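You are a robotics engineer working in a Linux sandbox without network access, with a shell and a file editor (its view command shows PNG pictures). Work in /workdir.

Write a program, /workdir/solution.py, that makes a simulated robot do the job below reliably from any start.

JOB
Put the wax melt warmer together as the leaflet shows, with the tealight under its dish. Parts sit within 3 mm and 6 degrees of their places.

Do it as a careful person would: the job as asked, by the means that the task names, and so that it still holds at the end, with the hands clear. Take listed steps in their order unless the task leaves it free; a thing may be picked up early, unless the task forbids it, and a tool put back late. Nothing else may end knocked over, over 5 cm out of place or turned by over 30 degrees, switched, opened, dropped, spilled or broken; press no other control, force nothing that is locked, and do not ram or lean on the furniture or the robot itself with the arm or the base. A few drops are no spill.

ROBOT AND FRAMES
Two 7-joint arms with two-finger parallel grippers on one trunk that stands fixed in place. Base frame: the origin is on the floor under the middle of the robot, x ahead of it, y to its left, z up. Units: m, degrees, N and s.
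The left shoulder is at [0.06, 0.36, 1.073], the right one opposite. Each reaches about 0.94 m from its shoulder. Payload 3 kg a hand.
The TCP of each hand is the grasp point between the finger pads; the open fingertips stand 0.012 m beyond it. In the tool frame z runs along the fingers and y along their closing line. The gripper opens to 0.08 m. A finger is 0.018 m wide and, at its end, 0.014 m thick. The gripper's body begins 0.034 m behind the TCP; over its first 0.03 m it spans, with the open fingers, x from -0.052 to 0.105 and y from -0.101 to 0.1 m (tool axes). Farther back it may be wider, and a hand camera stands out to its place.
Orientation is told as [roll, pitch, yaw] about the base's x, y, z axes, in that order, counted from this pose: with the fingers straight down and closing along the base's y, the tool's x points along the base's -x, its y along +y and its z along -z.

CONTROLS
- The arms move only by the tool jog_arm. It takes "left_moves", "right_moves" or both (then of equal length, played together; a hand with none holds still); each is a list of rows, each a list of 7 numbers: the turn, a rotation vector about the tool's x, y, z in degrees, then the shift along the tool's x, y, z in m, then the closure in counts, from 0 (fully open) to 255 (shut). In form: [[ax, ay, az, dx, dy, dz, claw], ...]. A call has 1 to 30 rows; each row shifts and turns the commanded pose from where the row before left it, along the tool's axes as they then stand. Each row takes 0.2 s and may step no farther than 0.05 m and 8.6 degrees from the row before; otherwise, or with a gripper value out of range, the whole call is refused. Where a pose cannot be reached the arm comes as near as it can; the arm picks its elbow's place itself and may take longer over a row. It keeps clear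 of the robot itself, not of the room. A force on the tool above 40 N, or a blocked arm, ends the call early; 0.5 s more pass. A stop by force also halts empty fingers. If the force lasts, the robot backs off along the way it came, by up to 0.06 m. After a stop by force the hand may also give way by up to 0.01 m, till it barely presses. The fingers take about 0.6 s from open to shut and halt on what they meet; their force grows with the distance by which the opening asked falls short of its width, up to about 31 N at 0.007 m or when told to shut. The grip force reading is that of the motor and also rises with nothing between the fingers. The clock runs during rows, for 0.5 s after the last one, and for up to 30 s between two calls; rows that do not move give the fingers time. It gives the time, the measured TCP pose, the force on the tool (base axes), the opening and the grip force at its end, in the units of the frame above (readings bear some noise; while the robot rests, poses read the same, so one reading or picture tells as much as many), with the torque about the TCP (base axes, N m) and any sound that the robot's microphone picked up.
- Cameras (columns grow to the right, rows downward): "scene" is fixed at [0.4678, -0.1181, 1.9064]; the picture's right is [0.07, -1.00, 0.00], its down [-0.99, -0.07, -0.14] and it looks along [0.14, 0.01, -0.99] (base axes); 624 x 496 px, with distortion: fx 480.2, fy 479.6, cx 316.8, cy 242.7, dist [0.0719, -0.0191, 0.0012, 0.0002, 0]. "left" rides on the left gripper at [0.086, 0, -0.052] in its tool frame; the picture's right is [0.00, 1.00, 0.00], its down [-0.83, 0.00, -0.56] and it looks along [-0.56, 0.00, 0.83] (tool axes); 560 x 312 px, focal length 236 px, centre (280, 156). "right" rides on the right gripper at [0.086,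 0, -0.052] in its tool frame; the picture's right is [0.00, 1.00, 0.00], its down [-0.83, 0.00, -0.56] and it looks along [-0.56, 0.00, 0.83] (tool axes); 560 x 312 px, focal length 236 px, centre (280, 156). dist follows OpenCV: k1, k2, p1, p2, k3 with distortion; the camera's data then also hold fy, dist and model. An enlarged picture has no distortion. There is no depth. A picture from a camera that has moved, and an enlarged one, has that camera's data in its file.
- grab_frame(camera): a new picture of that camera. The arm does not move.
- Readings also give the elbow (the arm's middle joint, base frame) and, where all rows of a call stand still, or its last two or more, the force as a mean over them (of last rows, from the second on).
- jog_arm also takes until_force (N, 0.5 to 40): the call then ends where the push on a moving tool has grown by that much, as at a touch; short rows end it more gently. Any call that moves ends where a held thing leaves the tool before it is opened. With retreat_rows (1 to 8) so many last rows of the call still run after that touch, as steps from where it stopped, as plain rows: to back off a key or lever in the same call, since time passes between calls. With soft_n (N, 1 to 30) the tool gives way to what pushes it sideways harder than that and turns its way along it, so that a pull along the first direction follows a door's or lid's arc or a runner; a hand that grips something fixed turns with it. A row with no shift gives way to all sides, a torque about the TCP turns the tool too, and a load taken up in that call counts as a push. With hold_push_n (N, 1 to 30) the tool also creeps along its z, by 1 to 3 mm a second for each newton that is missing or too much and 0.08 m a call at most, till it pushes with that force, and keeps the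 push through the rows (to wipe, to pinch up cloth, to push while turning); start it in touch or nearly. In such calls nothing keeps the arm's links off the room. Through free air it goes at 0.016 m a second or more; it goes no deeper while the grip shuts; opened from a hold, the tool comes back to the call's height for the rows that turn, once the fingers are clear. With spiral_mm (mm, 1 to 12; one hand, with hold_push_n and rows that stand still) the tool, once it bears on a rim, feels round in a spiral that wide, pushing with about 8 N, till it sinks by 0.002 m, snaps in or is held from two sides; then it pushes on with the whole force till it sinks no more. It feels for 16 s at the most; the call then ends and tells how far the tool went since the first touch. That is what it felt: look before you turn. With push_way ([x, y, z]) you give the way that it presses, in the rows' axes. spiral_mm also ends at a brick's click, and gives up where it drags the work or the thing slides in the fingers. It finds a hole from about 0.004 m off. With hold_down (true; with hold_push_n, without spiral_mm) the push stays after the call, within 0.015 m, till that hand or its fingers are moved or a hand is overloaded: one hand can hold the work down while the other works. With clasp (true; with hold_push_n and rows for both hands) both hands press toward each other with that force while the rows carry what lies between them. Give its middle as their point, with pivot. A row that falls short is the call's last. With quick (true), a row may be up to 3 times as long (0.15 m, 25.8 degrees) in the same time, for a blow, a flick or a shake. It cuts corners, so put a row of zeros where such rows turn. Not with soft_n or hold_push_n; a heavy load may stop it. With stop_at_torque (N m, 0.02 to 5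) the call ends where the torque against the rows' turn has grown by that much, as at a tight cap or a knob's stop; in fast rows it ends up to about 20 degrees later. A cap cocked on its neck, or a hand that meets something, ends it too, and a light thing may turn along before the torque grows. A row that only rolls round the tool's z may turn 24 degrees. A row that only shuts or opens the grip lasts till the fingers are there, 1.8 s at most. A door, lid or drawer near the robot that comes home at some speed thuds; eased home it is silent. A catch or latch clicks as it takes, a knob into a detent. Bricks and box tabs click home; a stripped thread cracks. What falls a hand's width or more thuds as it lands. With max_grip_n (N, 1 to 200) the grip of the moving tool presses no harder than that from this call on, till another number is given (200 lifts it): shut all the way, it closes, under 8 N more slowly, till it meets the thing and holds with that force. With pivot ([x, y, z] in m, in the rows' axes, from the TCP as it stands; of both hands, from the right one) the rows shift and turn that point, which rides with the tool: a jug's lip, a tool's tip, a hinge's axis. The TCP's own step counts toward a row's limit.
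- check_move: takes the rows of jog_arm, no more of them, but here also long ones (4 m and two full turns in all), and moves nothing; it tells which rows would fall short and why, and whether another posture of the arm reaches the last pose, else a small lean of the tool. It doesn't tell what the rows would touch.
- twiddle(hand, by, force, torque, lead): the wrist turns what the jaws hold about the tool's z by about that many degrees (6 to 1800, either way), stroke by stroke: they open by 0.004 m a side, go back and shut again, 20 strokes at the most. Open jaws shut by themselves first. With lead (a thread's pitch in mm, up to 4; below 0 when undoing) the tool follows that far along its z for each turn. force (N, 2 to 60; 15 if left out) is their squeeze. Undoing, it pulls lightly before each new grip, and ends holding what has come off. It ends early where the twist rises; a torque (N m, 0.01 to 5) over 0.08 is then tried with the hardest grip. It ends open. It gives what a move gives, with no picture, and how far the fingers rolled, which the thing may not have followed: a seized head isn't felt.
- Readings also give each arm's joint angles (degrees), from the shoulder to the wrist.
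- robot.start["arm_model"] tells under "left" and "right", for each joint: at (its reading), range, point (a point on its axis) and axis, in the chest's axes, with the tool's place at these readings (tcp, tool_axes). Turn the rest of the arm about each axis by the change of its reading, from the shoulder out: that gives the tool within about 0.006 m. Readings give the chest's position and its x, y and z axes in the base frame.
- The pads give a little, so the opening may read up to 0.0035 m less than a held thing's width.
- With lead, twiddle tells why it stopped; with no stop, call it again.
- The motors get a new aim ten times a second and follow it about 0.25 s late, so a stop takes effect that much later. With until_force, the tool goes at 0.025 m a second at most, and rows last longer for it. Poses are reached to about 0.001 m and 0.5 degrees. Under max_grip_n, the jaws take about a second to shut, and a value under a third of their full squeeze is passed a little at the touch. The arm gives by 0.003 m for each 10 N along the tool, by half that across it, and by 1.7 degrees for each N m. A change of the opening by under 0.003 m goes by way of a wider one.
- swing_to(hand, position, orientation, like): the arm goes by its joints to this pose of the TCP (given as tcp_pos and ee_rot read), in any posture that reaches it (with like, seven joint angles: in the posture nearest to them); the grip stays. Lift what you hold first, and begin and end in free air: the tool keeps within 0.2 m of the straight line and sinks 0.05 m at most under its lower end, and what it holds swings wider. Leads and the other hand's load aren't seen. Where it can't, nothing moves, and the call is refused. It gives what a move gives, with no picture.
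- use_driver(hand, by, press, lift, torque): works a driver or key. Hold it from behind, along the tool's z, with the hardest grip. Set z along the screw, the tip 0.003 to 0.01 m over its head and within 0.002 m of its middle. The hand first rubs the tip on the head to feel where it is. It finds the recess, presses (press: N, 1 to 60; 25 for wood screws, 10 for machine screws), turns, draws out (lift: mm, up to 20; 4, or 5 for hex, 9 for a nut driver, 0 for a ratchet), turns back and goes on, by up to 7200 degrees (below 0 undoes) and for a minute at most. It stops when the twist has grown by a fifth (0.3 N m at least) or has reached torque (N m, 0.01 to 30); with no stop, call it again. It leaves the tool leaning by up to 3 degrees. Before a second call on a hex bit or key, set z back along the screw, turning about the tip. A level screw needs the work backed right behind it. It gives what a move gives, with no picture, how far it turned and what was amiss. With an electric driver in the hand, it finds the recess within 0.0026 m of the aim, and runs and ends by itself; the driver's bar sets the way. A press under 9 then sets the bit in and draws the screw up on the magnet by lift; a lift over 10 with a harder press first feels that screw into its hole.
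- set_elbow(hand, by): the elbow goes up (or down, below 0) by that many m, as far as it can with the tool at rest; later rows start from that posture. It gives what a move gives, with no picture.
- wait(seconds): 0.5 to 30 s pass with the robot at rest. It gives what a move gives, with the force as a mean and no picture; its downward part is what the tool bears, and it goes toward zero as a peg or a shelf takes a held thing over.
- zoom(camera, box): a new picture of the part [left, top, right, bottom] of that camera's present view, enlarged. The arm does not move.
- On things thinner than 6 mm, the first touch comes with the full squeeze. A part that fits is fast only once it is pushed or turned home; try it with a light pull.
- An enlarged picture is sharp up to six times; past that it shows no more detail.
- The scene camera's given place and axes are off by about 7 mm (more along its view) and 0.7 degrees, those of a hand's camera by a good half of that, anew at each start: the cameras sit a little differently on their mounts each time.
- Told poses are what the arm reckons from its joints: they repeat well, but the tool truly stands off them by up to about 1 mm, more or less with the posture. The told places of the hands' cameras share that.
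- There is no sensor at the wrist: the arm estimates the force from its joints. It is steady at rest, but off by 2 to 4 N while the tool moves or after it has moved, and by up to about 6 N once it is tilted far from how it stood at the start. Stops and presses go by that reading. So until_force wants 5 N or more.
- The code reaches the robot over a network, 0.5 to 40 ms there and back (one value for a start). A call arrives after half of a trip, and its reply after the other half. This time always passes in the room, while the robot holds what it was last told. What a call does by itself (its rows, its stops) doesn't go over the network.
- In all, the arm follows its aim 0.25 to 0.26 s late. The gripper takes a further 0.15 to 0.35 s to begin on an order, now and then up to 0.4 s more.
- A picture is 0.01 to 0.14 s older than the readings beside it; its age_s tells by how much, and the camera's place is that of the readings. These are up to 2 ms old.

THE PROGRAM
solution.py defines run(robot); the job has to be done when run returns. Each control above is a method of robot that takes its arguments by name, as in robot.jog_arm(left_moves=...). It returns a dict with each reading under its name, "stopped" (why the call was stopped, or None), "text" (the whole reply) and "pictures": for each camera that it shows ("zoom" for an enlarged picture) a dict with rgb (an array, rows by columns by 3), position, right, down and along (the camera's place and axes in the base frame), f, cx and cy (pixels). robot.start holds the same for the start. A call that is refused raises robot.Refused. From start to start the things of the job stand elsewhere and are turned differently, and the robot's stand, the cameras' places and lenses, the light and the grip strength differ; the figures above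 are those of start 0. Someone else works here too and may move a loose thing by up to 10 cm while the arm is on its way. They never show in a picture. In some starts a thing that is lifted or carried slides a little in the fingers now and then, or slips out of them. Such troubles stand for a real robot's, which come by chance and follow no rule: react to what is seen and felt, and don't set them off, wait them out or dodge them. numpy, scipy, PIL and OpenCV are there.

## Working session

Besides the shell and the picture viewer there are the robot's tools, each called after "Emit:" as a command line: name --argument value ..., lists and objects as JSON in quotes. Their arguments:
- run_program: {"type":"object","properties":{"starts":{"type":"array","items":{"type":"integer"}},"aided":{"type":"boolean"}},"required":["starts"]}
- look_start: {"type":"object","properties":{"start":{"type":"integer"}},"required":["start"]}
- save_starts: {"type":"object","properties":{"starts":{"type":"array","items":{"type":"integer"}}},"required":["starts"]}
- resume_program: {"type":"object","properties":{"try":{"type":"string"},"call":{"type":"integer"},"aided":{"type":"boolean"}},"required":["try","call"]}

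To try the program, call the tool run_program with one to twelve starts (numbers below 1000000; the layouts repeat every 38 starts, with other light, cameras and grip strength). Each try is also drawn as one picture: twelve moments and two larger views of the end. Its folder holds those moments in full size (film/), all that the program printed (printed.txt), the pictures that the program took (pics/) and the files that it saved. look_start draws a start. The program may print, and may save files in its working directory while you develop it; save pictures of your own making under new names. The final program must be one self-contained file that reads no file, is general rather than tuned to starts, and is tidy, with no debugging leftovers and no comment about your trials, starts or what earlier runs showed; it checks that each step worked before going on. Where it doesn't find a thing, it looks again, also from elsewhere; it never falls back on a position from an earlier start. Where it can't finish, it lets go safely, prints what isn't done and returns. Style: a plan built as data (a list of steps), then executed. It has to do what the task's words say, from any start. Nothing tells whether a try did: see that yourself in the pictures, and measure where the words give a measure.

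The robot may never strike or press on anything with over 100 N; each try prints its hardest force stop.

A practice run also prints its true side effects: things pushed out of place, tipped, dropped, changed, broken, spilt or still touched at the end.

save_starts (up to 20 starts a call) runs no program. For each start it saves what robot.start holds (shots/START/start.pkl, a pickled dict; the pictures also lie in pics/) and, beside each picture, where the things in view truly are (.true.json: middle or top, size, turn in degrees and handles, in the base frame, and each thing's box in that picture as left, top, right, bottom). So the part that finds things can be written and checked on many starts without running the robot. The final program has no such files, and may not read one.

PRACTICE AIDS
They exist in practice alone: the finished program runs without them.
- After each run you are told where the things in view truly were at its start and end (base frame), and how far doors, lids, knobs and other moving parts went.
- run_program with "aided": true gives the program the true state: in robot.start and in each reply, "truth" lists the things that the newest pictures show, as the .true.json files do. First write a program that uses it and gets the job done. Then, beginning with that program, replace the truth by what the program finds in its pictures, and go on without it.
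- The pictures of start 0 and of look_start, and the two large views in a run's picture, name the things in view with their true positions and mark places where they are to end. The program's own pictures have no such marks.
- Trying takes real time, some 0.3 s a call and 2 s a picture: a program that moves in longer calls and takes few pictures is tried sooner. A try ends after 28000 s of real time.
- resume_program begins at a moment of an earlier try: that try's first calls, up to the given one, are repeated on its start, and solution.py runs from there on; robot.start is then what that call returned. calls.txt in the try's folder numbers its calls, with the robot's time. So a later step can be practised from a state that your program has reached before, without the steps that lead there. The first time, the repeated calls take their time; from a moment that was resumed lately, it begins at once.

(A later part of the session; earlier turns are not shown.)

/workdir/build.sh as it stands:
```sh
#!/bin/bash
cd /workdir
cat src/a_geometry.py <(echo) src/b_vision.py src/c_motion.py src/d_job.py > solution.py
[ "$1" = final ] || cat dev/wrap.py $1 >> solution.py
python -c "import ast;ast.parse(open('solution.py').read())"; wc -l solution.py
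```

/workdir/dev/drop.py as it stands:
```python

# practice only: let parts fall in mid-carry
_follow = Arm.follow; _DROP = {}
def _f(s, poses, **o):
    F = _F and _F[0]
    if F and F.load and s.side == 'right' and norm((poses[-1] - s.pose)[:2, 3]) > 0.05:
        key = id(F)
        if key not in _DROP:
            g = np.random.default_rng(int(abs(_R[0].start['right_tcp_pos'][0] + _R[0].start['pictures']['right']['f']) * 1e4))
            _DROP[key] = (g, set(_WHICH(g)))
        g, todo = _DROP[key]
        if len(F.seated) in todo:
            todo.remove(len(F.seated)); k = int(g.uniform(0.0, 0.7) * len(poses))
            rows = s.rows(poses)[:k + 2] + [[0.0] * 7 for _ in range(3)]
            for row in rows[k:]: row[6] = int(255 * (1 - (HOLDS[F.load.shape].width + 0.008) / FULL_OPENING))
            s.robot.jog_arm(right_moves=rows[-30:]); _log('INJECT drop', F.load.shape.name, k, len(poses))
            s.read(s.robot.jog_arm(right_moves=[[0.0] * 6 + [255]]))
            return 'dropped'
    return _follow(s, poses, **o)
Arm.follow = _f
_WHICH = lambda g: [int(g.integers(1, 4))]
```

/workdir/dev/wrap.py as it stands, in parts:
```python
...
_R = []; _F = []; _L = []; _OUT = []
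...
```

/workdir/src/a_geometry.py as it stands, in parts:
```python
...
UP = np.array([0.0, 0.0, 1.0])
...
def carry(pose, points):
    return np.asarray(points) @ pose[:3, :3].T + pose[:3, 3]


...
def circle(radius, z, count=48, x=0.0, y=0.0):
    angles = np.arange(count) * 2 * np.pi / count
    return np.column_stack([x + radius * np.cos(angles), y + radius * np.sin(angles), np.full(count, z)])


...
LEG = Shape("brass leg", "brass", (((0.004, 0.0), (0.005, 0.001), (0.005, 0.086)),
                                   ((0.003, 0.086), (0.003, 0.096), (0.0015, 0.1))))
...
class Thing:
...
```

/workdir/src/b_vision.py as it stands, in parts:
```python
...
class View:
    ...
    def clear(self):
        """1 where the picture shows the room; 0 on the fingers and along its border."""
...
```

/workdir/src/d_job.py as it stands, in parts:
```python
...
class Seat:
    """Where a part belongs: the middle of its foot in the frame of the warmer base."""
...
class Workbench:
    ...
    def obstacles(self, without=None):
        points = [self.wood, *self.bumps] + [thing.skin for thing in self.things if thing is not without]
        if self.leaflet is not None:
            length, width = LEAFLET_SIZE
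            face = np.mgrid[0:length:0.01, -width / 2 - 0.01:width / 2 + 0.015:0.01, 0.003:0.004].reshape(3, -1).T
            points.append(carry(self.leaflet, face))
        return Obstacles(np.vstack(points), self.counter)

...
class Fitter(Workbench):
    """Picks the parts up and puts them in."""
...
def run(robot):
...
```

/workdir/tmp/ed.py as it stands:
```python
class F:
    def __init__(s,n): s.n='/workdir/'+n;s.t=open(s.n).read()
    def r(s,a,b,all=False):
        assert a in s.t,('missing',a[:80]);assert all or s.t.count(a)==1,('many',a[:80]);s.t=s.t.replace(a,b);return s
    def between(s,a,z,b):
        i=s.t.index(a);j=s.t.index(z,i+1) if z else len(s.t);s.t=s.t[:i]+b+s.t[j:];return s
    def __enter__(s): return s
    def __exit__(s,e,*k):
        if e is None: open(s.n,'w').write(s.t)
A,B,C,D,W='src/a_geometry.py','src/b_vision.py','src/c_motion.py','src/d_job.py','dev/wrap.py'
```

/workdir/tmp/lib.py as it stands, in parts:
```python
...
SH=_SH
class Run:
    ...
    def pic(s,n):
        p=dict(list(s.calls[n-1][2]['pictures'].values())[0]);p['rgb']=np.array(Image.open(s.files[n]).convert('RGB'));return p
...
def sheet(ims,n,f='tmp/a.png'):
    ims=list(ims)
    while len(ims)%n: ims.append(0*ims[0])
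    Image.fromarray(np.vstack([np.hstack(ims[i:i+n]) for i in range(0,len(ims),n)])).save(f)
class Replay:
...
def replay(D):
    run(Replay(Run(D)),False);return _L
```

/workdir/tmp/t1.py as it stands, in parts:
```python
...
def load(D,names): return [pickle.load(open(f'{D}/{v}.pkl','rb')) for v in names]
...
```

```bash
cd /workdir && cat > tmp/e.py <<'E'
from ed import *
with F(W) as f:
    f.r('''def print(*a):
''','''_STATES = {}
def _state():
    F = _F[0]; T = lambda t: t and (t.shape.name, t.pose)
    return dict(base=T(F.base), seated=[(s.foot, T(t)) for s, t in F.seated.items()], loose=[T(t) for t in F.loose], load=T(F.load), pose=F.arm.pose, opening=F.arm.opening, **{k: getattr(F, k, None) for k in ('wood', 'leaflet', 'patch', 'bumps')})
def print(*a):
    if _F: _STATES[len(_R[0].calls)] = _state()
''')
    f.r("        open('log.txt'","        pickle.dump(_STATES, open('states.pkl', 'wb')); _STATES.clear()\n        open('log.txt'")
E
python tmp/e.py; ./build.sh dev/drop.py; cat >> tmp/lib.py <<'E'
def state(D,n):
    S=pickle.load(open('runs/%s/states.pkl'%D,'rb'))[n];N={s.name:s for s in SH.values()};T=lambda t:t and Thing(N[t[0]],t[1])
    class Rb: start=pickle.load(open('runs/%s/calls.pkl'%D,'rb'))[0]
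    F=Fitter(Rb);F.base=T(S['base']);F.seated={Seat(T(t).shape,f):T(t) for f,t in S['seated']};F.loose=[T(t) for t in S['loose']];F.load=T(S['load'])
    F.arm.pose=S['pose'];F.arm.opening=S['opening'];F.arm.reaches=lambda c:True
    for k in('wood','leaflet','patch','bumps'):setattr(F,k,S[k])
    class Rc: calls=[];t=0;truth=[]
    _R[:]=[Rc];return F
def plot(F,extra=(),k=700):
    im=np.full((int(.6*k),int(.8*k),3),255,'u1');px=lambda p:(int((.15-p[1])*k),int((1.05-p[0])*k))
    for p in F.obstacles().points: cv2.circle(im,px(p),0,(0,0,0))
    for t in F.things:
        if t.shape is LEG: cv2.circle(im,px(carry(t.pose,UP*.1)),3,(255,0,0),-1)
    for p in extra: cv2.circle(im,px(p),2,(0,0,255),-1)
    return im
E
cat > tmp/x.py <<'E'
from lib import *
D=sys.argv[1];L=replay(D);P(D,L[-1][-80:],list(_STATES) if 0 else '')
import lib;pickle.dump(lib._STATES,open('runs/%s/states.pkl'%D,'wb'));P(list(lib._STATES))
E
(python tmp/x.py 020_start109; python tmp/x.py 020_start123) & python tmp/x.py 020_start119; wait; cat > tmp/x.py <<'E'
from lib import *
r=Run('020_start121')
for n in range(309,317):
    c=r.calls[n-1]
    if c[0] in('jog_arm',):P(n,len(c[1].get('right_moves',[])),np.array(c[2].get('right_tcp_pos'))*1e3,np.array(c[2]['right_ee_rot']),c[2]['right_ft_force'],np.round(c[2]['right_joint angles']).astype(int),c[2]['right_elbow'])
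P(r.start['arm_model']['right']['range'])
E
python tmp/x.py;  tmp/lg 020_start119 "examine|choose|pick|lower|measure|stopover" 130 | awk '$1>335 && $1<425'
```

```text
1611 solution.py
020_start119                                    ~~~~~~~~~~~^^^^^^^^^^^^
KeyError: 'pictures'
 
[]
020_start109                                    ~~~~~~~~~~~^^^^^^^^^^^^
KeyError: 'pictures'
 
[]
020_start123                                    ~~~~~~~~~~~^^^^^^^^^^^^
KeyError: 'pictures'
 
[]
309 15 [ 586.9 -192.2 1045.7] [ 0.1 33.7 30. ] [1.1, -2.4, -2.8] [  2  26  22  87 -12 103  -4] [0.264, -0.3209, 1.3251]
312 29 [ 636.6 -244.  1039.5] [  0.  -55.7 -16.8] [0.0, -1.3, 1.7] [  -3    0   15  132 -101   24  118] [0.1409, -0.3431, 1.3888]
315 6 [ 635.  -243.9  991.8] [ -4.9 -53.2 -13.2] [0.5, -2.0, 1.2] [ -43    9   57  133 -105   32  118] [0.176, -0.3738, 1.378]
[[-164.0, 164.0], [-99.0, 99.0], [-164.0, 164.0], [6.0, 174.0], [-164.0, 164.0], [-33.0, 179.0], [-209.0, 119.0]]
343 610.1 examine leg@[638 -219 936] t90.0/90 e[-0.3 -0.2 -0.7] | l0.73 l0.74 l0.80 l0.54 l0.80 l0.98 l0.78 l0.97 l0.64 l0.71 l0.9
343 610.1 choose None | 
344 610.1 choose [636.8 -215. 947.2] yaw102 tilt30 s0.524 -> [561.6 -182.6 925.1] yaw209 tilt30 s0.356 | 
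344 610.1 stopover True | 
350 622.9 lower [637.2 -214.6 947.8] yaw102 tilt30 s0.525 | 
354 625.8 pick leg@[638 -219 936] t90.0/90 e[-0. -0.3 -0.7] off[0. 0.3 0.5] open 0.0091 | l0.85 l0.97
357 629.1 measure_load leg@[638 -219 992] t90.1/90 e[-0. 0.6 -0.1] slid [0. 0. 0.] TRUE slid [0.5 0.2 1. 1. ] | l0.98 l0.98 l1.00 
360 641.0 lower [561.1 -183.5 926.2] yaw209 tilt30 s0.356 foot [-150.8 81.4 5.6] | 
375 671.6 examine leg@[563 -177 914] t90.0/90 e[-0.3 0.1 -1.1] | l0.67 l0.61 l0.78 l0.51 l0.78 l0.98 l0.82 l0.99 l0.73 l0.62 l0.98
376 671.6 choose [580.9 -166.5 924.9] yaw30 tilt34 s0.601 -> [642.1 -209.5 986.4] yaw15 tilt56 s0.383 | 
385 683.9 lower [581.3 -166.3 925.2] yaw30 tilt34 s0.602 | 
389 686.9 pick leg@[563 -177 914] t90.0/90 e[0. 0.1 -1.1] off[0. 0.2 0.5] open 0.0091 | l1.00 l1.00
392 692.1 measure_load leg@[563 -177 1033] t90.0/90 e[0. -0.4 -1. ] slid [0. 0. 0.] TRUE slid [-0.3 0.4 -0.1 0. ] | l0.82 l0.76 l0
395 701.7 measure_load leg@[653 -205 1015] t2.3/0 e[1.4 0.5 -3. ] slid [1.6 0.1 2.3] TRUE slid [-0.7 0.1 0.3 -80.3] | l0.96 l0.91 
399 707.6 lower [641.2 -210.2 1003.5] yaw14 tilt54 s0.382 foot [-25.3 43.5 19.9] | 
400 709.0 lower [641.2 -209.7 1002.8] yaw14 tilt54 s0.381 foot [-24.5 43.9 19.3] | 
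405 713.5 measure_load leg@[646 -209 1024] t0.8/2 e[-5.2 -0.9 -1.2] slid [0. 0. 0.] TRUE slid [-0.7 -0.1 -0.8 -79.7] | l0.87 l0.86
408 716.4 measure_load leg@[654 -207 1016] t3.6/3 e[-3.7 -0.8 -1.8] slid [-0. 0.1 1.9] TRUE slid [-0.4 0.2 -0.6 -79.6] | l0.87 l0.
411 721.2 lower [648.7 -208.6 1002.8] yaw14 tilt50 s0.393 foot [-25.5 42.8 20.3] | 
412 722.6 lower [649.2 -208.1 1002. ] yaw14 tilt51 s0.393 foot [-24.1 43.1 19.6] | 
417 727.1 measure_load leg@[648 -209 1024] t0.5/8 e[-9.4 -2.9 0.9] slid [0. 0. 0.] TRUE slid [-0.2 0.9 -0.8 -78.6] | l0.94 l0.92 l
420 730.8 measure_load leg@[653 -207 1018] t0.1/8 e[-10. 0.3 0.8] slid [-0. 0.1 0. ] TRUE slid [-0.4 0.2 -0.7 -78.8] | l0.94 l0.94
424 736.9 lower [654.3 -207.1 995.8] yaw-1 tilt50 s0.402 foot [-25.6 43.6 15.8] | 
```

```bash
cd /workdir && cat > tmp/x.py <<'E'
from lib import *
import lib
D=sys.argv[1];r=Run(D);r.start['pictures']={'right':{'f':r.pic(r.idx[0])['f']}};run(Replay(r),False)
pickle.dump(lib._STATES,open('runs/%s/states.pkl'%D,'wb'));P(D,list(lib._STATES))
E
(python tmp/x.py 020_start109; python tmp/x.py 020_start123) & python tmp/x.py 020_start119; wait; tmp/lg 020_start125 "examine" 70 | sed -n 3,5p;  cat > tmp/x.py <<'E'
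from lib import *
ims=[]
for D,n in(('020_start109',237),('020_start109',323),('020_start109',430),('020_start119',220),('020_start123',230),('020_start123',337)):
    try: F=state(D,n);ims.append(plot(F,k=560))
    except KeyError: P('no',D,n)
sheet(ims,3)
E
python tmp/x.py;  tmp/lg 020_start109 "examine|choose|pick|lower|measure|stopover" 130 | awk '$1>200 && $1<335'
```

```text
020_start109 [184, 185, 237, 323, 377, 430, 470, 515, 517]
020_start119 [174, 175, 220, 260, 303, 451, 537, 550]
020_start123 [94, 95, 230, 252, 294, 337, 377, 417, 460, 500, 540, 542]
123 186.1 examine leg@[546 -101 963] t0.1/0 e[0.6 -0.6 -0.9] | l0.87 l
180 274.9 examine leg@[546 -101 963] t0.1/0 e[-0.2 -0.1 -1. ] | l0.91 
244 370.4 examine leg@[646 -213 914] t89.9/90 e[-0.1 0.1 -1. ] | l0.76
229 339.6 examine leg@[628 -184 914] t90.0/90 e[0.8 0. -1. ] | l1.00 l1.00 l1.00 l0.66 l0.66 l0.72 l0.69 l0.77 l0.55 l0.84 l1.00 l
229 339.6 choose None | 
230 339.6 choose [629. -178.3 924.2] yaw78 tilt18 s0.482 -> [630.4 -361.1 924.7] yaw1 tilt18 s0.423 | 
230 339.6 stopover True | 
237 352.5 lower [628.3 -178.5 929. ] yaw77 tilt18 s0.483 | 
237 352.5 pick leg@[627 -184 914] t90.0/90 e[0.1 -0.3 -1. ] off[-0. 0. 4.8] open 0.0243 | l0.99
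279 423.6 examine leg@[627 -184 915] t89.8/90 e[0.4 -0.1 -0.5] | l1.00 l1.00 l1.00 l0.64 l0.66 l0.72 l0.60 l0.77 l0.55 l0.84 l1.00
279 423.6 choose None | 
280 423.6 choose [631.8 -164.1 923.8] yaw78 tilt10 s0.501 -> [645. -361.3 924.1] yaw0 tilt10 s0.464 | 
280 423.6 stopover True | 
288 437.4 lower [631.3 -164.5 923.6] yaw77 tilt10 s0.501 | 
292 440.7 pick leg@[627 -184 915] t89.8/90 e[0.4 -0.5 -0.5] off[-0.4 -0.1 -0. ] open 0.0087 | l1.00 l0.60
295 444.5 measure_load leg@[627 -185 983] t85.7/90 e[0.1 -1. -3.5] slid [1.3 0.4 2.9] TRUE slid [0.3 0.3 -0. -0.9] | l0.79 l0.32 l
297 454.0 lower [645.9 -360.9 924.3] yaw0 tilt14 s0.452 foot [-67.8 -87. 0.6] | 
308 469.9 examine leg@[626 -362 914] t90.2/90 e[0.3 -0.3 -1. ] | l0.97 l0.97 l0.97 l0.69 l0.63 l0.75 l0.63 l0.71 l0.56 l0.80 l0.97
309 469.9 choose [605.3 -362.3 924.9] yaw180 tilt34 s0.357 -> [643.7 -230.7 986.8] yaw24 tilt56 s0.381 | 
319 490.0 lower [605.3 -361.3 924.8] yaw180 tilt34 s0.358 | 
323 493.0 pick leg@[626 -362 914] t90.2/90 e[-0.1 -0.3 -1. ] off[0.4 0.6 -0.2] open 0.009 | l0.80 l0.98
327 499.4 measure_load leg@[625 -365 993] t90.1/90 e[-0.6 -1. -0.8] slid [0. 0. 0.] TRUE slid [0.3 -0.7 0.4 1.2] | l0.91 l0.65 l0.
330 513.1 lower [595.2 17.6 925.6] yaw59 tilt34 s0.684 foot [-24.1 248.5 4.7] | 
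```

View /workdir/tmp/a.png

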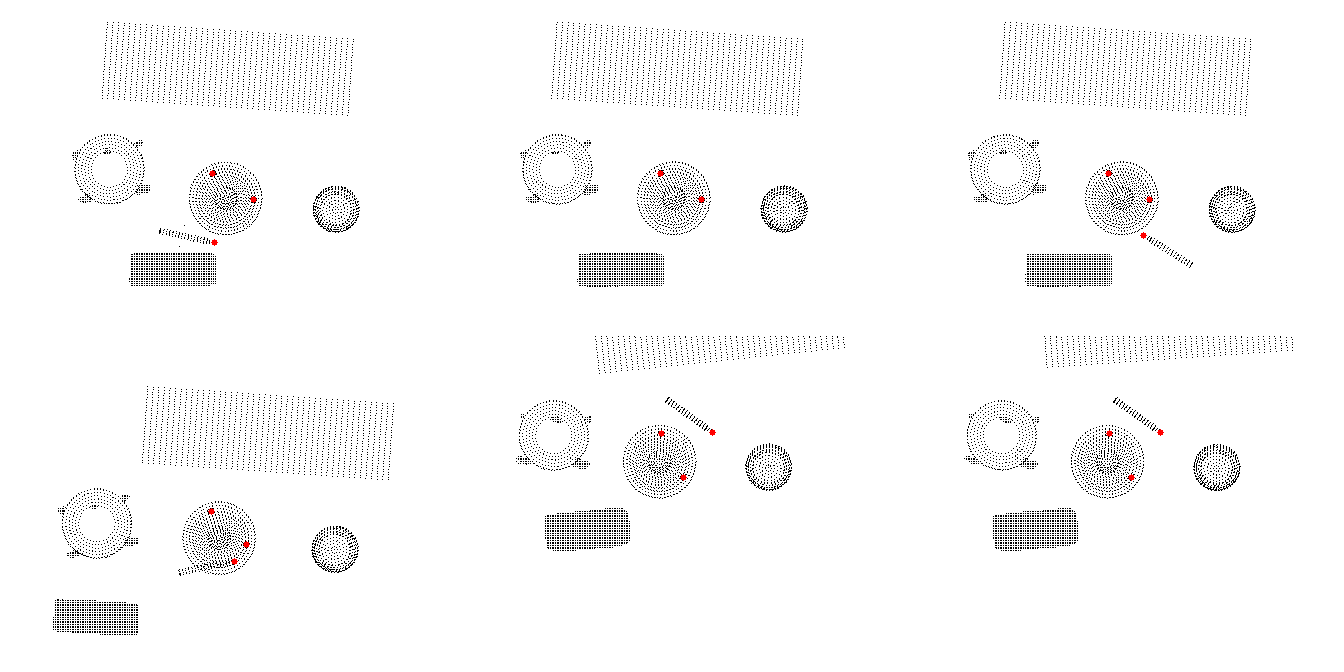

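```bash
cd /workdir && cat build.sh && wc -l src/*.py dev/*.py && cat src/a_geometry.py
```

```text
#!/bin/bash
cd /workdir
cat src/a_geometry.py <(echo) src/b_vision.py src/c_motion.py src/d_job.py > solution.py
[ "$1" = final ] || cat dev/wrap.py $1 >> solution.py
python -c "import ast;ast.parse(open('solution.py').read())"; wc -l solution.py
  203 src/a_geometry.py
  478 src/b_vision.py
  333 src/c_motion.py
  468 src/d_job.py
   54 dev/common.py
   21 dev/drop.py
   21 dev/e1.py
   27 dev/e2.py
   31 dev/e3.py
   12 dev/e4.py
  107 dev/wrap.py
 1755 total
"""Assemble the wax melt warmer: tealight, three legs, carrier ring, melt dish.

The right hand does the work.  Its camera is calibrated on the finger pads and the parts, and every
part is located by fitting its outline to pictures from several sides.  PLAN, at the end of the file,
lists the leaflet's steps; each is repeated until the pictures show the part in its place.

Poses are 4 x 4 matrices in the robot's base frame; lengths are in m.
"""
from collections import Counter
from dataclasses import dataclass
from functools import cached_property
from itertools import chain, islice, product

import cv2
import numpy as np
from scipy.spatial import cKDTree
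from scipy.spatial.transform import Rotation

# ---------------------------------------------------------------------------------------- geometry

UP = np.array([0.0, 0.0, 1.0])
inv = np.linalg.inv
norm = np.linalg.norm


def shift(x=0.0, y=0.0, z=0.0):
    pose = np.eye(4)
    pose[:3, 3] = x, y, z
    return pose


def turn(x=0.0, y=0.0, z=0.0):
    """The turn by a rotation vector in degrees."""
    pose = np.eye(4)
    pose[:3, :3] = cv2.Rodrigues(np.radians([x, y, z]))[0]
    return pose


def turn_of(pose):
    return Rotation.from_matrix(pose[:3, :3]).as_rotvec(degrees=True)


def carry(pose, points):
    return np.asarray(points) @ pose[:3, :3].T + pose[:3, 3]


def unit(vectors):
    return vectors / np.maximum(norm(vectors, axis=-1, keepdims=True), 1e-12)


def heading(vector):
    return np.degrees(np.arctan2(vector[..., 1], vector[..., 0]))


def wrap(angle, period=360.0):
    return (angle + period / 2) % period - period / 2


def tilt_of(axis):
    return np.degrees(np.arccos(np.clip(axis[..., 2], -1, 1)))


def lean_to(axis):
    """The shortest turn that takes z to the axis."""
    return turn(z=heading(axis)) @ turn(y=tilt_of(axis)) @ turn(z=-heading(axis))


def circle(radius, z, count=48, x=0.0, y=0.0):
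    angles = np.arange(count) * 2 * np.pi / count
    return np.column_stack([x + radius * np.cos(angles), y + radius * np.sin(angles), np.full(count, z)])


def ramp(value, zero, one):
    return np.clip((value - zero) / (one - zero), 0, 1)


# ------------------------------------------------------------------------------------------- parts

@dataclass(frozen=True)
class Shape:
    """A turned part.  Its frame has the origin in the middle of its foot and z along its axis."""
    name: str
    tone: str
    sections: tuple         # convex pieces, each a run of (radius, z)
    bore: float = 0.0       # radius of the opening right through its middle
    holes: tuple = ()       # the three holes on the leg circle: (radius, lower z, upper z)
    top: tuple = ()         # the upper face as a run of (radius, z), where it is not flat

    @cached_property
    def radius(self):
        return max(r for section in self.sections for r, _ in section)

    @cached_property
    def height(self):
        return self.sections[-1][-1][1]

    @cached_property
    def skin(self):
        """Points all over its surface."""
        corners = [(self.bore, 0.0), *sum(self.sections, ()), *(self.top or [(self.bore, self.height)])]
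        profile = [point for a, b in zip(corners, corners[1:])
                   for point in np.linspace(a, b, 2 + int(norm(np.subtract(a, b)) / 0.006))[1:]]
        return np.vstack([circle(r, z, max(8, int(r * 1100))) for r, z in profile])


BASE = Shape("warmer base", "grey", (((0.064, 0.0), (0.065, 0.001), (0.065, 0.021), (0.064, 0.022)),),
             holes=(0.006, 0.0216, 0.0216),
             top=((0.021, 0.022), (0.020, 0.017), (0.0, 0.017)))
TEALIGHT = Shape("tealight", "wax", (((0.019, 0.0), (0.019, 0.016)),))
LEG = Shape("brass leg", "brass", (((0.004, 0.0), (0.005, 0.001), (0.005, 0.086)),
                                   ((0.003, 0.086), (0.003, 0.096), (0.0015, 0.1))))
RING = Shape("carrier ring", "black", (((0.061, 0.0), (0.062, 0.001), (0.062, 0.007), (0.061, 0.008)),),
             bore=0.0325, holes=(0.0035, 0.001, 0.007))
DISH = Shape("melt dish", "green", (((0.028, 0.0), (0.032, 0.004), (0.032, 0.016)),
                                    ((0.040, 0.016), (0.041, 0.017), (0.041, 0.031), (0.040, 0.032))),
             top=((0.037, 0.032), (0.037, 0.020), (0.028, 0.020), (0.028, 0.004), (0.0, 0.004)))

LEG_CIRCLE = circle(0.05, 0.0, 3)
WAX = (0.0187, 0.015, 0.016)        # radius, the wax's height and that of the rim round it
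RACK_HEIGHT = 0.026
COUNTER = 0.91                      # nominal height; the true one is measured at the warmer base

# The leaflet leans back on its stand.  On its face, (up the slope, to the left) count from the middle
# of its lower edge; the printed dishes and ring are the marks that it is found by.
LEAFLET_SIZE = (0.30, 0.42)
LEAFLET_SLOPE = 62.0
LEAFLET_MARKS = (("green", 0.069, -0.126, 0.024), ("black", 0.069, -0.126, 0.044),
                 ("green", 0.113, 0.025, 0.014), ("green", 0.093, 0.152, 0.008))


@dataclass(eq=False)
class Thing:
    shape: Shape
    pose: np.ndarray

    @property
    def axis(self):
        return self.pose[:3, 2]

    @property
    def middle(self):
        return carry(self.pose, UP * self.shape.height / 2)

    @property
    def skin(self):
        return carry(self.pose, self.shape.skin)

    def distance(self, points):
        """How far the points are outside the cylinder that encloses it."""
        local = carry(inv(self.pose), points)
        half = self.shape.height / 2
        return np.hypot(np.maximum(np.hypot(local[..., 0], local[..., 1]) - self.shape.radius, 0),
                        np.maximum(abs(local[..., 2] - half) - half, 0))

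    def hides(self, eye, points, margin=0.001):
        """Which of the points lie behind it or in it, seen from the eye."""
        eye = carry(inv(self.pose), eye)
        rays = carry(inv(self.pose), points) - eye + 1e-9
        faces = np.array([[-margin], [self.shape.height + margin]])
        enter, leave = np.sort(np.clip((faces - eye[2]) / rays[:, 2], 0, 1), 0)
        nearest = np.clip(-rays[:, :2] @ eye[:2] / (rays[:, :2] ** 2).sum(1), enter, leave)
        radii = norm(eye[:2] + np.stack([enter, leave, nearest])[..., None] * rays[:, :2], axis=2)
        return (leave > enter) & (radii[2] < self.shape.radius + margin) & (radii.max(0) > self.shape.bore - margin)


def thing_at(shape, middle, axis=UP):
    return Thing(shape, shift(*middle) @ lean_to(axis) @ shift(z=-shape.height / 2))


def flipped(thing):
    return thing_at(thing.shape, thing.middle, -thing.axis)


# ---------------------------------------------------------------------------------------- the hand

FINGERS_DOWN = np.diag([-1.0, 1.0, -1.0, 1.0])
CAMERA_MOUNT = shift(0.0863, 0.0, -0.0511) @ turn(y=-34.2) @ turn(z=90)
FULL_OPENING = 0.08
PAD_MIDDLE = 0.003                  # along the tool's z
PAD_HALF = 0.009

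# Rounded boxes in the tool frame: middle, half sizes, rounding.  A finger's y counts from its pad's face.
FINGER_BOXES = np.array([[0.0, 0.007, 0.003, 0.007, 0.005, 0.007, 0.002],
                         [0.0, 0.0135, -0.011, 0.008, 0.0045, 0.004, 0.002],
                         [0.0, 0.0185, -0.025, 0.0085, 0.0065, 0.008, 0.002]])
BODY_BOXES = np.array([[0.0, 0.0, -0.067, 0.015, 0.097, 0.027, 0.006],
                       [-0.038, 0.0, -0.065, 0.015, 0.045, 0.020, 0.0],
                       [0.0945, 0.0, -0.0665, 0.0, 0.006, 0.0, 0.021],
                       [0.05, 0.0, -0.086, 0.03, 0.008, 0.015, 0.0],
                       [0.0, 0.0, -0.19, 0.02, 0.03, 0.06, 0.035]])

# Straight edges of a pad as the camera sees them, y from the pad's face, running round the pad.
PAD_EDGES = np.array([[[0.0073, 0.0015, 0.0110], [0.0073, 0.0075, 0.0110]],
                      [[0.0087, 0.0096, 0.0080], [0.0087, 0.0096, -0.0040]],
                      [[0.0065, 0.0078, -0.0060], [-0.0055, 0.0078, -0.0060]],
                      [[-0.0084, 0.0070, -0.0054], [-0.0084, 0.0020, -0.0054]]])


def finger_boxes(opening):
    one = FINGER_BOXES + [0, opening / 2, 0, 0, 0, 0, 0]
    return np.vstack([one, one * [1, -1, 1, 1, 1, 1, 1]])
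```

```bash
cd /workdir && cat src/c_motion.py
```

```text
# ------------------------------------------------------------------------------------------ the arm

SHOULDER = np.array([0.06, -0.36, 1.073])
UPPER_ARM, FOREARM, WRIST_OFFSET, HAND_LENGTH = 0.327, 0.393, 0.088, 0.207
LONGEST_STRETCH = 0.708             # from the shoulder to the wrist
YAW_MIDDLE, YAW_PLAY = 44.0, 150.0  # the hand's turn, counted from the arm's heading
STEEPEST_TILT = 56.0
TOUCH, FIRM_TOUCH = 8.0, 14.0       # N
HOME = shift(0.47, -0.30, 1.25) @ FINGERS_DOWN
HOME_JOINTS = [8.0, -25.0, 0.0, 120.0, 0.0, 85.0, 8.0]


class Setback(Exception):
    """A step did not go as planned; the room has to be looked at again."""


def raised(pose, height):
    return shift(z=height) @ pose


def wrist_of(tools):
    """The points of the arm's last joint and of the one before it."""
    axis = tools[..., :3, 2]
    last = tools[..., :3, 3] - HAND_LENGTH * axis
    back = SHOULDER - last
    return last, last + WRIST_OFFSET * unit(back - axis * (back * axis).sum(-1, keepdims=True))


def stretch_of(tools):
    return norm(wrist_of(tools)[1] - SHOULDER, axis=-1)


def yaw_of(tools):
    """The hand's turn about its own axis, unwrapped to the range of the last joint."""
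    yaw = np.degrees(np.arctan2(-tools[..., 1, 0] - tools[..., 0, 1], tools[..., 1, 1] - tools[..., 0, 0]))
    middle = heading(tools[..., :3, 3] - SHOULDER) + YAW_MIDDLE
    return middle + wrap(yaw - middle)


def strain(tools):
    """How awkward poses of the tool are for the right arm; inf where it cannot take them."""
    yaw = yaw_of(tools) - heading(tools[..., :3, 3] - SHOULDER)
    tilt, stretch = tilt_of(-tools[..., :3, 2]), stretch_of(tools)
    possible = (stretch < LONGEST_STRETCH) & (abs(yaw - YAW_MIDDLE) < YAW_PLAY) & (tilt < STEEPEST_TILT)
    return np.where(possible, (tilt / 40) ** 2 + (yaw / 130) ** 2 + 0.6 * ramp(stretch, 0.685, 0.71), np.inf)


def within_reach(tool):
    """The pose, drawn toward the shoulder as far as it needs."""
    toward = unit((SHOULDER - tool[:3, 3]) * [1, 1, 0])
    for _ in range(3):
        tool = shift(*toward * max(stretch_of(tool) - LONGEST_STRETCH, 0)) @ tool
    return tool


def sweep(start, end, step=0.045, turn_step=8.0):
    """Poses from start to end that set out and arrive gently; the hand's lean and turn change separately."""
    leans = np.array([turn_of(lean_to(-pose[:3, 2])) for pose in (start, end)])
    ends = np.column_stack([[start[:3, 3], end[:3, 3]], leans, [yaw_of(start), yaw_of(end)]])
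    change = ends[1] - ends[0]
    count = int(np.ceil(1.5 * max(norm(change[:3]) / step, norm(change[3:]) / turn_step))) + 1
    shares = np.linspace(0, 1, count + 1)[1:, None]
    return [shift(*row[:3]) @ turn(*row[3:6]) @ turn(z=row[6]) @ FINGERS_DOWN
            for row in ends[0] + shares ** 2 * (3 - 2 * shares) * change]


class Arm:
    """One arm, moved by steps that count from its measured pose."""

    def __init__(self, robot, side):
        self.robot, self.side, self.claw = robot, side, 0
        self.read(robot.start)

    def read(self, reply):
        roll, pitch, yaw = reply[f"{self.side}_ee_rot"]
        self.pose = shift(*reply[f"{self.side}_tcp_pos"]) @ turn(z=yaw) @ turn(y=pitch) @ turn(x=roll) @ FINGERS_DOWN
        self.opening, self.joints = reply[f"{self.side}_opening"], reply[f"{self.side}_joint angles"]

    def rows(self, poses):
        steps = [inv(before) @ after for before, after in zip([self.pose, *poses], poses)]
        return [[*map(float, turn_of(step)), *map(float, step[:3, 3]), self.claw] for step in steps]

    def follow(self, poses, **options):
        """Run through closely spaced poses; gives why the arm stopped early, or None."""
        rows = self.rows(poses)
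        for first in range(0, len(rows), 30):
            reply = self.robot.jog_arm(**{f"{self.side}_moves": rows[first:first + 30]}, **options)
            self.read(reply)
            if reply["stopped"]:
                return reply["stopped"]
        return None

    def go(self, poses):
        stopped = self.follow(poses)
        if stopped or norm(self.pose[:3, 3] - poses[-1][:3, 3]) > 0.02:
            raise Setback(stopped or "the arm fell short of a pose")

    def settle(self, goal, tip=(0.0, 0.0, 0.0)):
        """Go to a pose close by, until the given point of the tool frame is where it should be."""
        for _ in range(3):
            if norm(carry(goal, tip) - carry(self.pose, tip)) < 0.0004 and norm(turn_of(inv(goal) @ self.pose)) < 0.4:
                return
            self.go(sweep(self.pose, goal, 0.01, 4.0))

    def lift(self, height):
        self.go([within_reach(pose) for pose in sweep(self.pose, raised(self.pose, height), 0.015)])

    def lower(self, depth, step=0.003, until_force=TOUCH, **options):
        """Go straight down until the depth is reached or something is touched; gives why it stopped, or None."""
        depths = np.linspace(0, depth, int(np.ceil(abs(depth) / step)) + 1)[1:]
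        return self.follow([raised(self.pose, -down) for down in depths], until_force=until_force, **options)

    def open_to(self, width, **options):
        self.claw = int(np.clip(round(255 * (1 - width / FULL_OPENING)), 0, 255))
        self.follow([self.pose], **options)

    def rest(self):
        self.read(self.robot.wait(seconds=0.5))

    def swing_home(self):
        self.read(self.robot.swing_to(hand=self.side, position=HOME[:3, 3].tolist(), orientation=[0.0, 0.0, 0.0],
                                      like=HOME_JOINTS))

    def reaches(self, corners):
        """Whether the robot reckons that the tool gets through these poses, one after the other."""
        poses = [pose for start, end in zip([self.pose, *corners], corners) for pose in sweep(start, end, 0.3, 60.0)]
        rows = self.rows([within_reach(pose) for pose in poses])
        return "fall short" not in self.robot.check_move(**{f"{self.side}_moves": rows[:30]})["text"]


# ---------------------------------------------------------------------------------------- planning

def box_gap(boxes, points):
    if not len(points):
        return np.inf
    outside = np.maximum(abs(points[:, None] - boxes[:, :3]) - boxes[:, 3:6], 0)
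    return (np.sqrt((outside ** 2).sum(2).min(0)) - boxes[:, 6]).min()


class Obstacles:
    """The counter and points on everything that stands on it."""

    def __init__(self, points, counter):
        self.points, self.counter, self.tree = points, counter, cKDTree(points)
        self.judged = {}

    def near(self, middle, radius):
        return self.points[((self.points - middle) ** 2).sum(1) < radius ** 2]

    def gap_to_boxes(self, tool, boxes, radius):
        lowest = carry(tool, boxes[:, :3])[:, 2] - boxes[:, 3:6] @ abs(tool[2, :3]) - boxes[:, 6]
        return min(lowest.min() - self.counter, box_gap(boxes, carry(inv(tool), self.near(tool[:3, 3], radius))))

    def finger_gap(self, tool, opening):
        return self.gap_to_boxes(tool, finger_boxes(opening), opening / 2 + 0.06)

    def arm_gap(self, tool):
        """The room round the gripper's body, its camera, the wrist and the forearm."""
        last, wrist = wrist_of(tool)
        along = unit(SHOULDER - wrist)
        stretch = min(norm(SHOULDER - wrist), LONGEST_STRETCH)
        bend = np.arccos((FOREARM ** 2 + stretch ** 2 - UPPER_ARM ** 2) / (2 * FOREARM * stretch))
        forearm = along * np.cos(bend) + unit(UP - along * along[2]) * np.sin(bend)
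        across = 0.05 * unit(np.cross(tool[:3, 2], wrist - last))
        joints = wrist + np.array([across, -across, 0 * forearm, 0.07 * forearm, 0.14 * forearm, 0.21 * forearm])
        arm = min(self.tree.query(joints, distance_upper_bound=0.1)[0].min(), joints[:, 2].min() - self.counter)
        return min(arm - 0.06, self.gap_to_boxes(tool, BODY_BOXES, 0.19))

    def thing_gap(self, thing):
        points = self.near(thing.middle, np.hypot(thing.shape.radius, thing.shape.height / 2) + 0.05)
        return thing.distance(points).min(initial=0.05)

    def free(self, tool, openings, load, margin):
        """Whether the hand and its load, a thing in the tool frame, keep the margin."""
        for sag in (0.0, HOLDS[load.shape].sag) if load else ():
            carried = Thing(load.shape, raised(tool, -sag) @ load.pose)
            if min(self.thing_gap(carried), carried.skin[:, 2].min() - self.counter) < margin:
                return False
        return all(self.finger_gap(tool, opening) > margin for opening in openings) and self.arm_gap(tool) > margin

    def tightness(self, tool, opening):
        """How narrow the way straight down to a pose is; inf where the hand does not fit."""
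        key = (opening, *np.round(tool[:3, 3] * 2000), *np.round(tool[:3, :3].ravel() * 50))
        if key not in self.judged:
            self.judged[key] = self.judge(tool, opening)
        return self.judged[key]

    def judge(self, tool, opening):
        fingers = arm = np.inf
        for height in (0.0, 0.02, 0.05):
            fingers = min(fingers, self.finger_gap(raised(tool, height), opening))
            if fingers < -0.0003:
                return np.inf
            arm = min(arm, self.arm_gap(raised(tool, height)))
            if arm < 0.006:
                return np.inf
        return 0.6 * ramp(fingers, 0.005, 0.0) + ramp(arm, 0.018, 0.006)

    def route(self, start, goal, openings, load):
        """The lowest clear way, as three runs of poses: up, across and down."""
        pace = (0.022, 6.0) if load else (0.042, 8.0)
        for level, bow in product(np.arange(min(start[2, 3], goal[2, 3]), 1.3, 0.008), (0.0, 0.025, 0.05)):
            first, last = (within_reach(raised(pose, max(level - pose[2, 3], 0))) for pose in (start, goal))
            if bow > (0.4 * norm(last[:3, 3] - first[:3, 3]) if load else 0):
                continue
            if all(self.free(pose, openings, load, 0.012) for pose in crossing(first, last, bow, (0.02, 8.0))):
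                return ([within_reach(pose) for pose in sweep(start, first, 0.6 * pace[0])],
                        list(crossing(first, last, bow, pace))[1:],
                        [within_reach(pose) for pose in sweep(last, goal, 0.6 * pace[0])])
        raise Setback("there is no clear way for the hand")

    def viewpoint(self, target, side, elevation, distance, opening, load):
        """A clear pose from which the camera sees the target about as asked, a little over the picture's middle."""
        ahead = heading(target - SHOULDER)
        for further, lower, inward in sorted(product(range(7), range(4), range(3)), key=sum):
            camera = (shift(*target) @ turn(z=ahead + side * (1 - inward / 4)) @ turn(y=90 + elevation - 7 * lower)
                      @ shift(z=-distance - 0.03 * further) @ turn(y=-20 if load else -7) @ turn(z=90))
            tool = camera @ inv(CAMERA_MOUNT)
            if np.isfinite(strain(tool)) and self.free(tool, [opening], load, 0.025):
                return tool
        raise Setback("there is no clear place to look from")


def crossing(first, last, bow, pace):
    """Poses from first to last on a line that is bowed away from the counter's front edge."""
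    yield first
    length = max(norm(last[:3, 3] - first[:3, 3]), 1e-6)
    for pose in sweep(first, last, *pace):
        yield within_reach(shift(x=bow * np.sin(np.pi * norm(pose[:3, 3] - first[:3, 3]) / length)) @ pose)


@dataclass(frozen=True)
class Hold:
    """How a kind of part is held and put in."""
    width: float            # between the pads
    room: float             # by which the fingers open beyond that
    offset: float           # of the grip from the part's axis
    heights: tuple          # of the grip on the part, the best first
    bites: tuple            # how far the fingertips go past the grip, the best first
    most_tilt: float        # of the fingers against the part's axis
    squeeze: float          # N
    sag: float              # room that is kept under it, in case it slides in the fingers
    spin: int               # the part may be put in at any multiple of this angle
    depth: float            # how far it sinks into its seat


HOLDS = {TEALIGHT: Hold(0.038, 0.014, 0.0, (0.012, 0.008), (0.005,), 176, 15, 0.005, 15, 0.006),
         LEG: Hold(0.010, 0.014, 0.0, (0.071, 0.060, 0.045, 0.030), (0.013, 0.004), 136, 200, 0.024, 15, 0.016),
         RING: Hold(0.0305, 0.012, 0.0468, (0.004,), (0.007, 0.004), 40, 200, 0.008, 120, 0.014),
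         DISH: Hold(0.005, 0.014, 0.0385, (0.027,), (0.0055,), 32, 200, 0.005, 15, 0.022)}
HOVER = 0.04                        # over a grip
ENTRY = 0.012                       # over the mouth of a seat


def grips_on(part):
    """Tool poses that hold the part, and what each costs."""
    hold = HOLDS[part.shape]
    frame = shift(*part.pose[:3, 3]) @ turn(z=heading(part.axis)) @ turn(y=tilt_of(part.axis))
    spins = np.array([turn(z=spin) for spin in range(0, 360, 10 if hold.offset else 15)])
    tilts = np.array([turn(y=tilt) for tilt in np.arange(-hold.most_tilt, hold.most_tilt + 1, 8.0)])
    poses, costs = [], []
    for (rank, height), side in product(enumerate(hold.heights), {hold.offset, -hold.offset}):
        tools = (frame @ spins[:, None] @ shift(y=side, z=height) @ FINGERS_DOWN @ tilts).reshape(-1, 4, 4)
        tools = tools[tilt_of(-tools[:, :3, 2]) < STEEPEST_TILT]
        down = -tools[:, 2, :3]
        askew = 3 * abs(down[:, 1]) + 2 * bool(hold.offset) * np.maximum(down[:, 0], 0)   # a low camera sees little
        corner = np.column_stack([np.clip(2 * down[:, 0], -1, 1), np.zeros(len(tools)), np.ones(len(tools))])
        for grade, bite in enumerate(hold.bites):
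            out = np.maximum(PAD_HALF * (abs(down[:, 0]) + down[:, 2]) - bite, 0) / (corner * down).sum(1)
            contact = UP * PAD_MIDDLE + corner * out[:, None]
            moved = tools.copy()
            moved[:, :3, 3] -= (tools[:, :3, :3] @ contact[..., None])[..., 0]
            poses.append(moved)
            costs.append(0.4 * rank + 0.3 * grade + askew + (strain(moved) + strain(raised(moved, HOVER))) / 2)
    return np.concatenate(poses), np.concatenate(costs)


def ways_to_hang(part, grip):
    """How a part may hang from a grip, as (pose, play, doubt): as it was, slid down, or swung down."""
    ways = [(part.pose, HELD_FAST, 0.0)]
    ways += [(raised(part.pose, -slide), HELD_LOOSELY, 0.04) for slide in np.arange(0, 0.4 * part.shape.height, 0.007)]
    hinge = np.cross(UP, part.middle - grip)
    for angle in range(9, 91, 9) if norm(hinge) > 0.008 else ():
        ways.append((shift(*grip) @ turn(*unit(hinge) * angle) @ shift(*-grip) @ part.pose, HELD_LOOSELY, 0.15))
    return ways


def spun(poses, step):
    """The poses at every multiple of the angle about their axes."""
    return np.array([pose @ turn(z=spin) for pose in poses for spin in range(0, 360, step)]).reshape(-1, 4, 4)


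def least_costs(part, goals):
    """Grasps in the part's frame, what each costs, and the least that it can cost up to one of the goals."""
    tools, costs = grips_on(part)
    grasps, costs = inv(part.pose) @ tools[np.isfinite(costs)], costs[np.isfinite(costs)]
    return grasps, costs, costs + strain(raised(goals[:, None] @ grasps, HOLDS[part.shape].depth + ENTRY)).min(0)


def best_goal(shape, grasp, goals, obstacles, bound=np.inf):
    """Of the goals, poses for a part held by the grasp, the easiest: (cost, index)."""
    hold = HOLDS[shape]
    tools = goals @ grasp
    costs = strain(tools) / 2 + strain(raised(tools, hold.depth + ENTRY)) / 2
    best = bound, None
    for index in np.argsort(costs):
        if costs[index] >= best[0]:
            break
        cost = costs[index] + obstacles.tightness(tools[index], hold.width + hold.room)
        if cost < best[0]:
            best = cost, index
    return best


def transfers(part, goals, obstacles, enough=12):
    """Ways to take the part to one of the goals, the best first, as (grasp in the part's frame, goal)."""
    hold = HOLDS[part.shape]
    grasps, costs, least = least_costs(part, goals)
    found = []
    for index in np.argsort(least)[:np.isfinite(least).sum()]:
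        bound = min(way[0] for way in found) + 0.2 if found else np.inf
        if least[index] > bound or len(found) >= 10 * enough:
            break
        if box_gap(BODY_BOXES, carry(inv(grasps[index]), part.shape.skin)) < 0.003:
            continue
        cost = costs[index] + obstacles.tightness(part.pose @ grasps[index], hold.width + hold.room)
        if cost < bound:
            rest, goal = best_goal(part.shape, grasps[index], goals, obstacles, bound - cost)
            if goal is not None:
                found.append((cost + rest, grasps[index], goals[goal]))
    return [way[1:] for way in sorted(found, key=lambda way: way[0])[:enough]]
```

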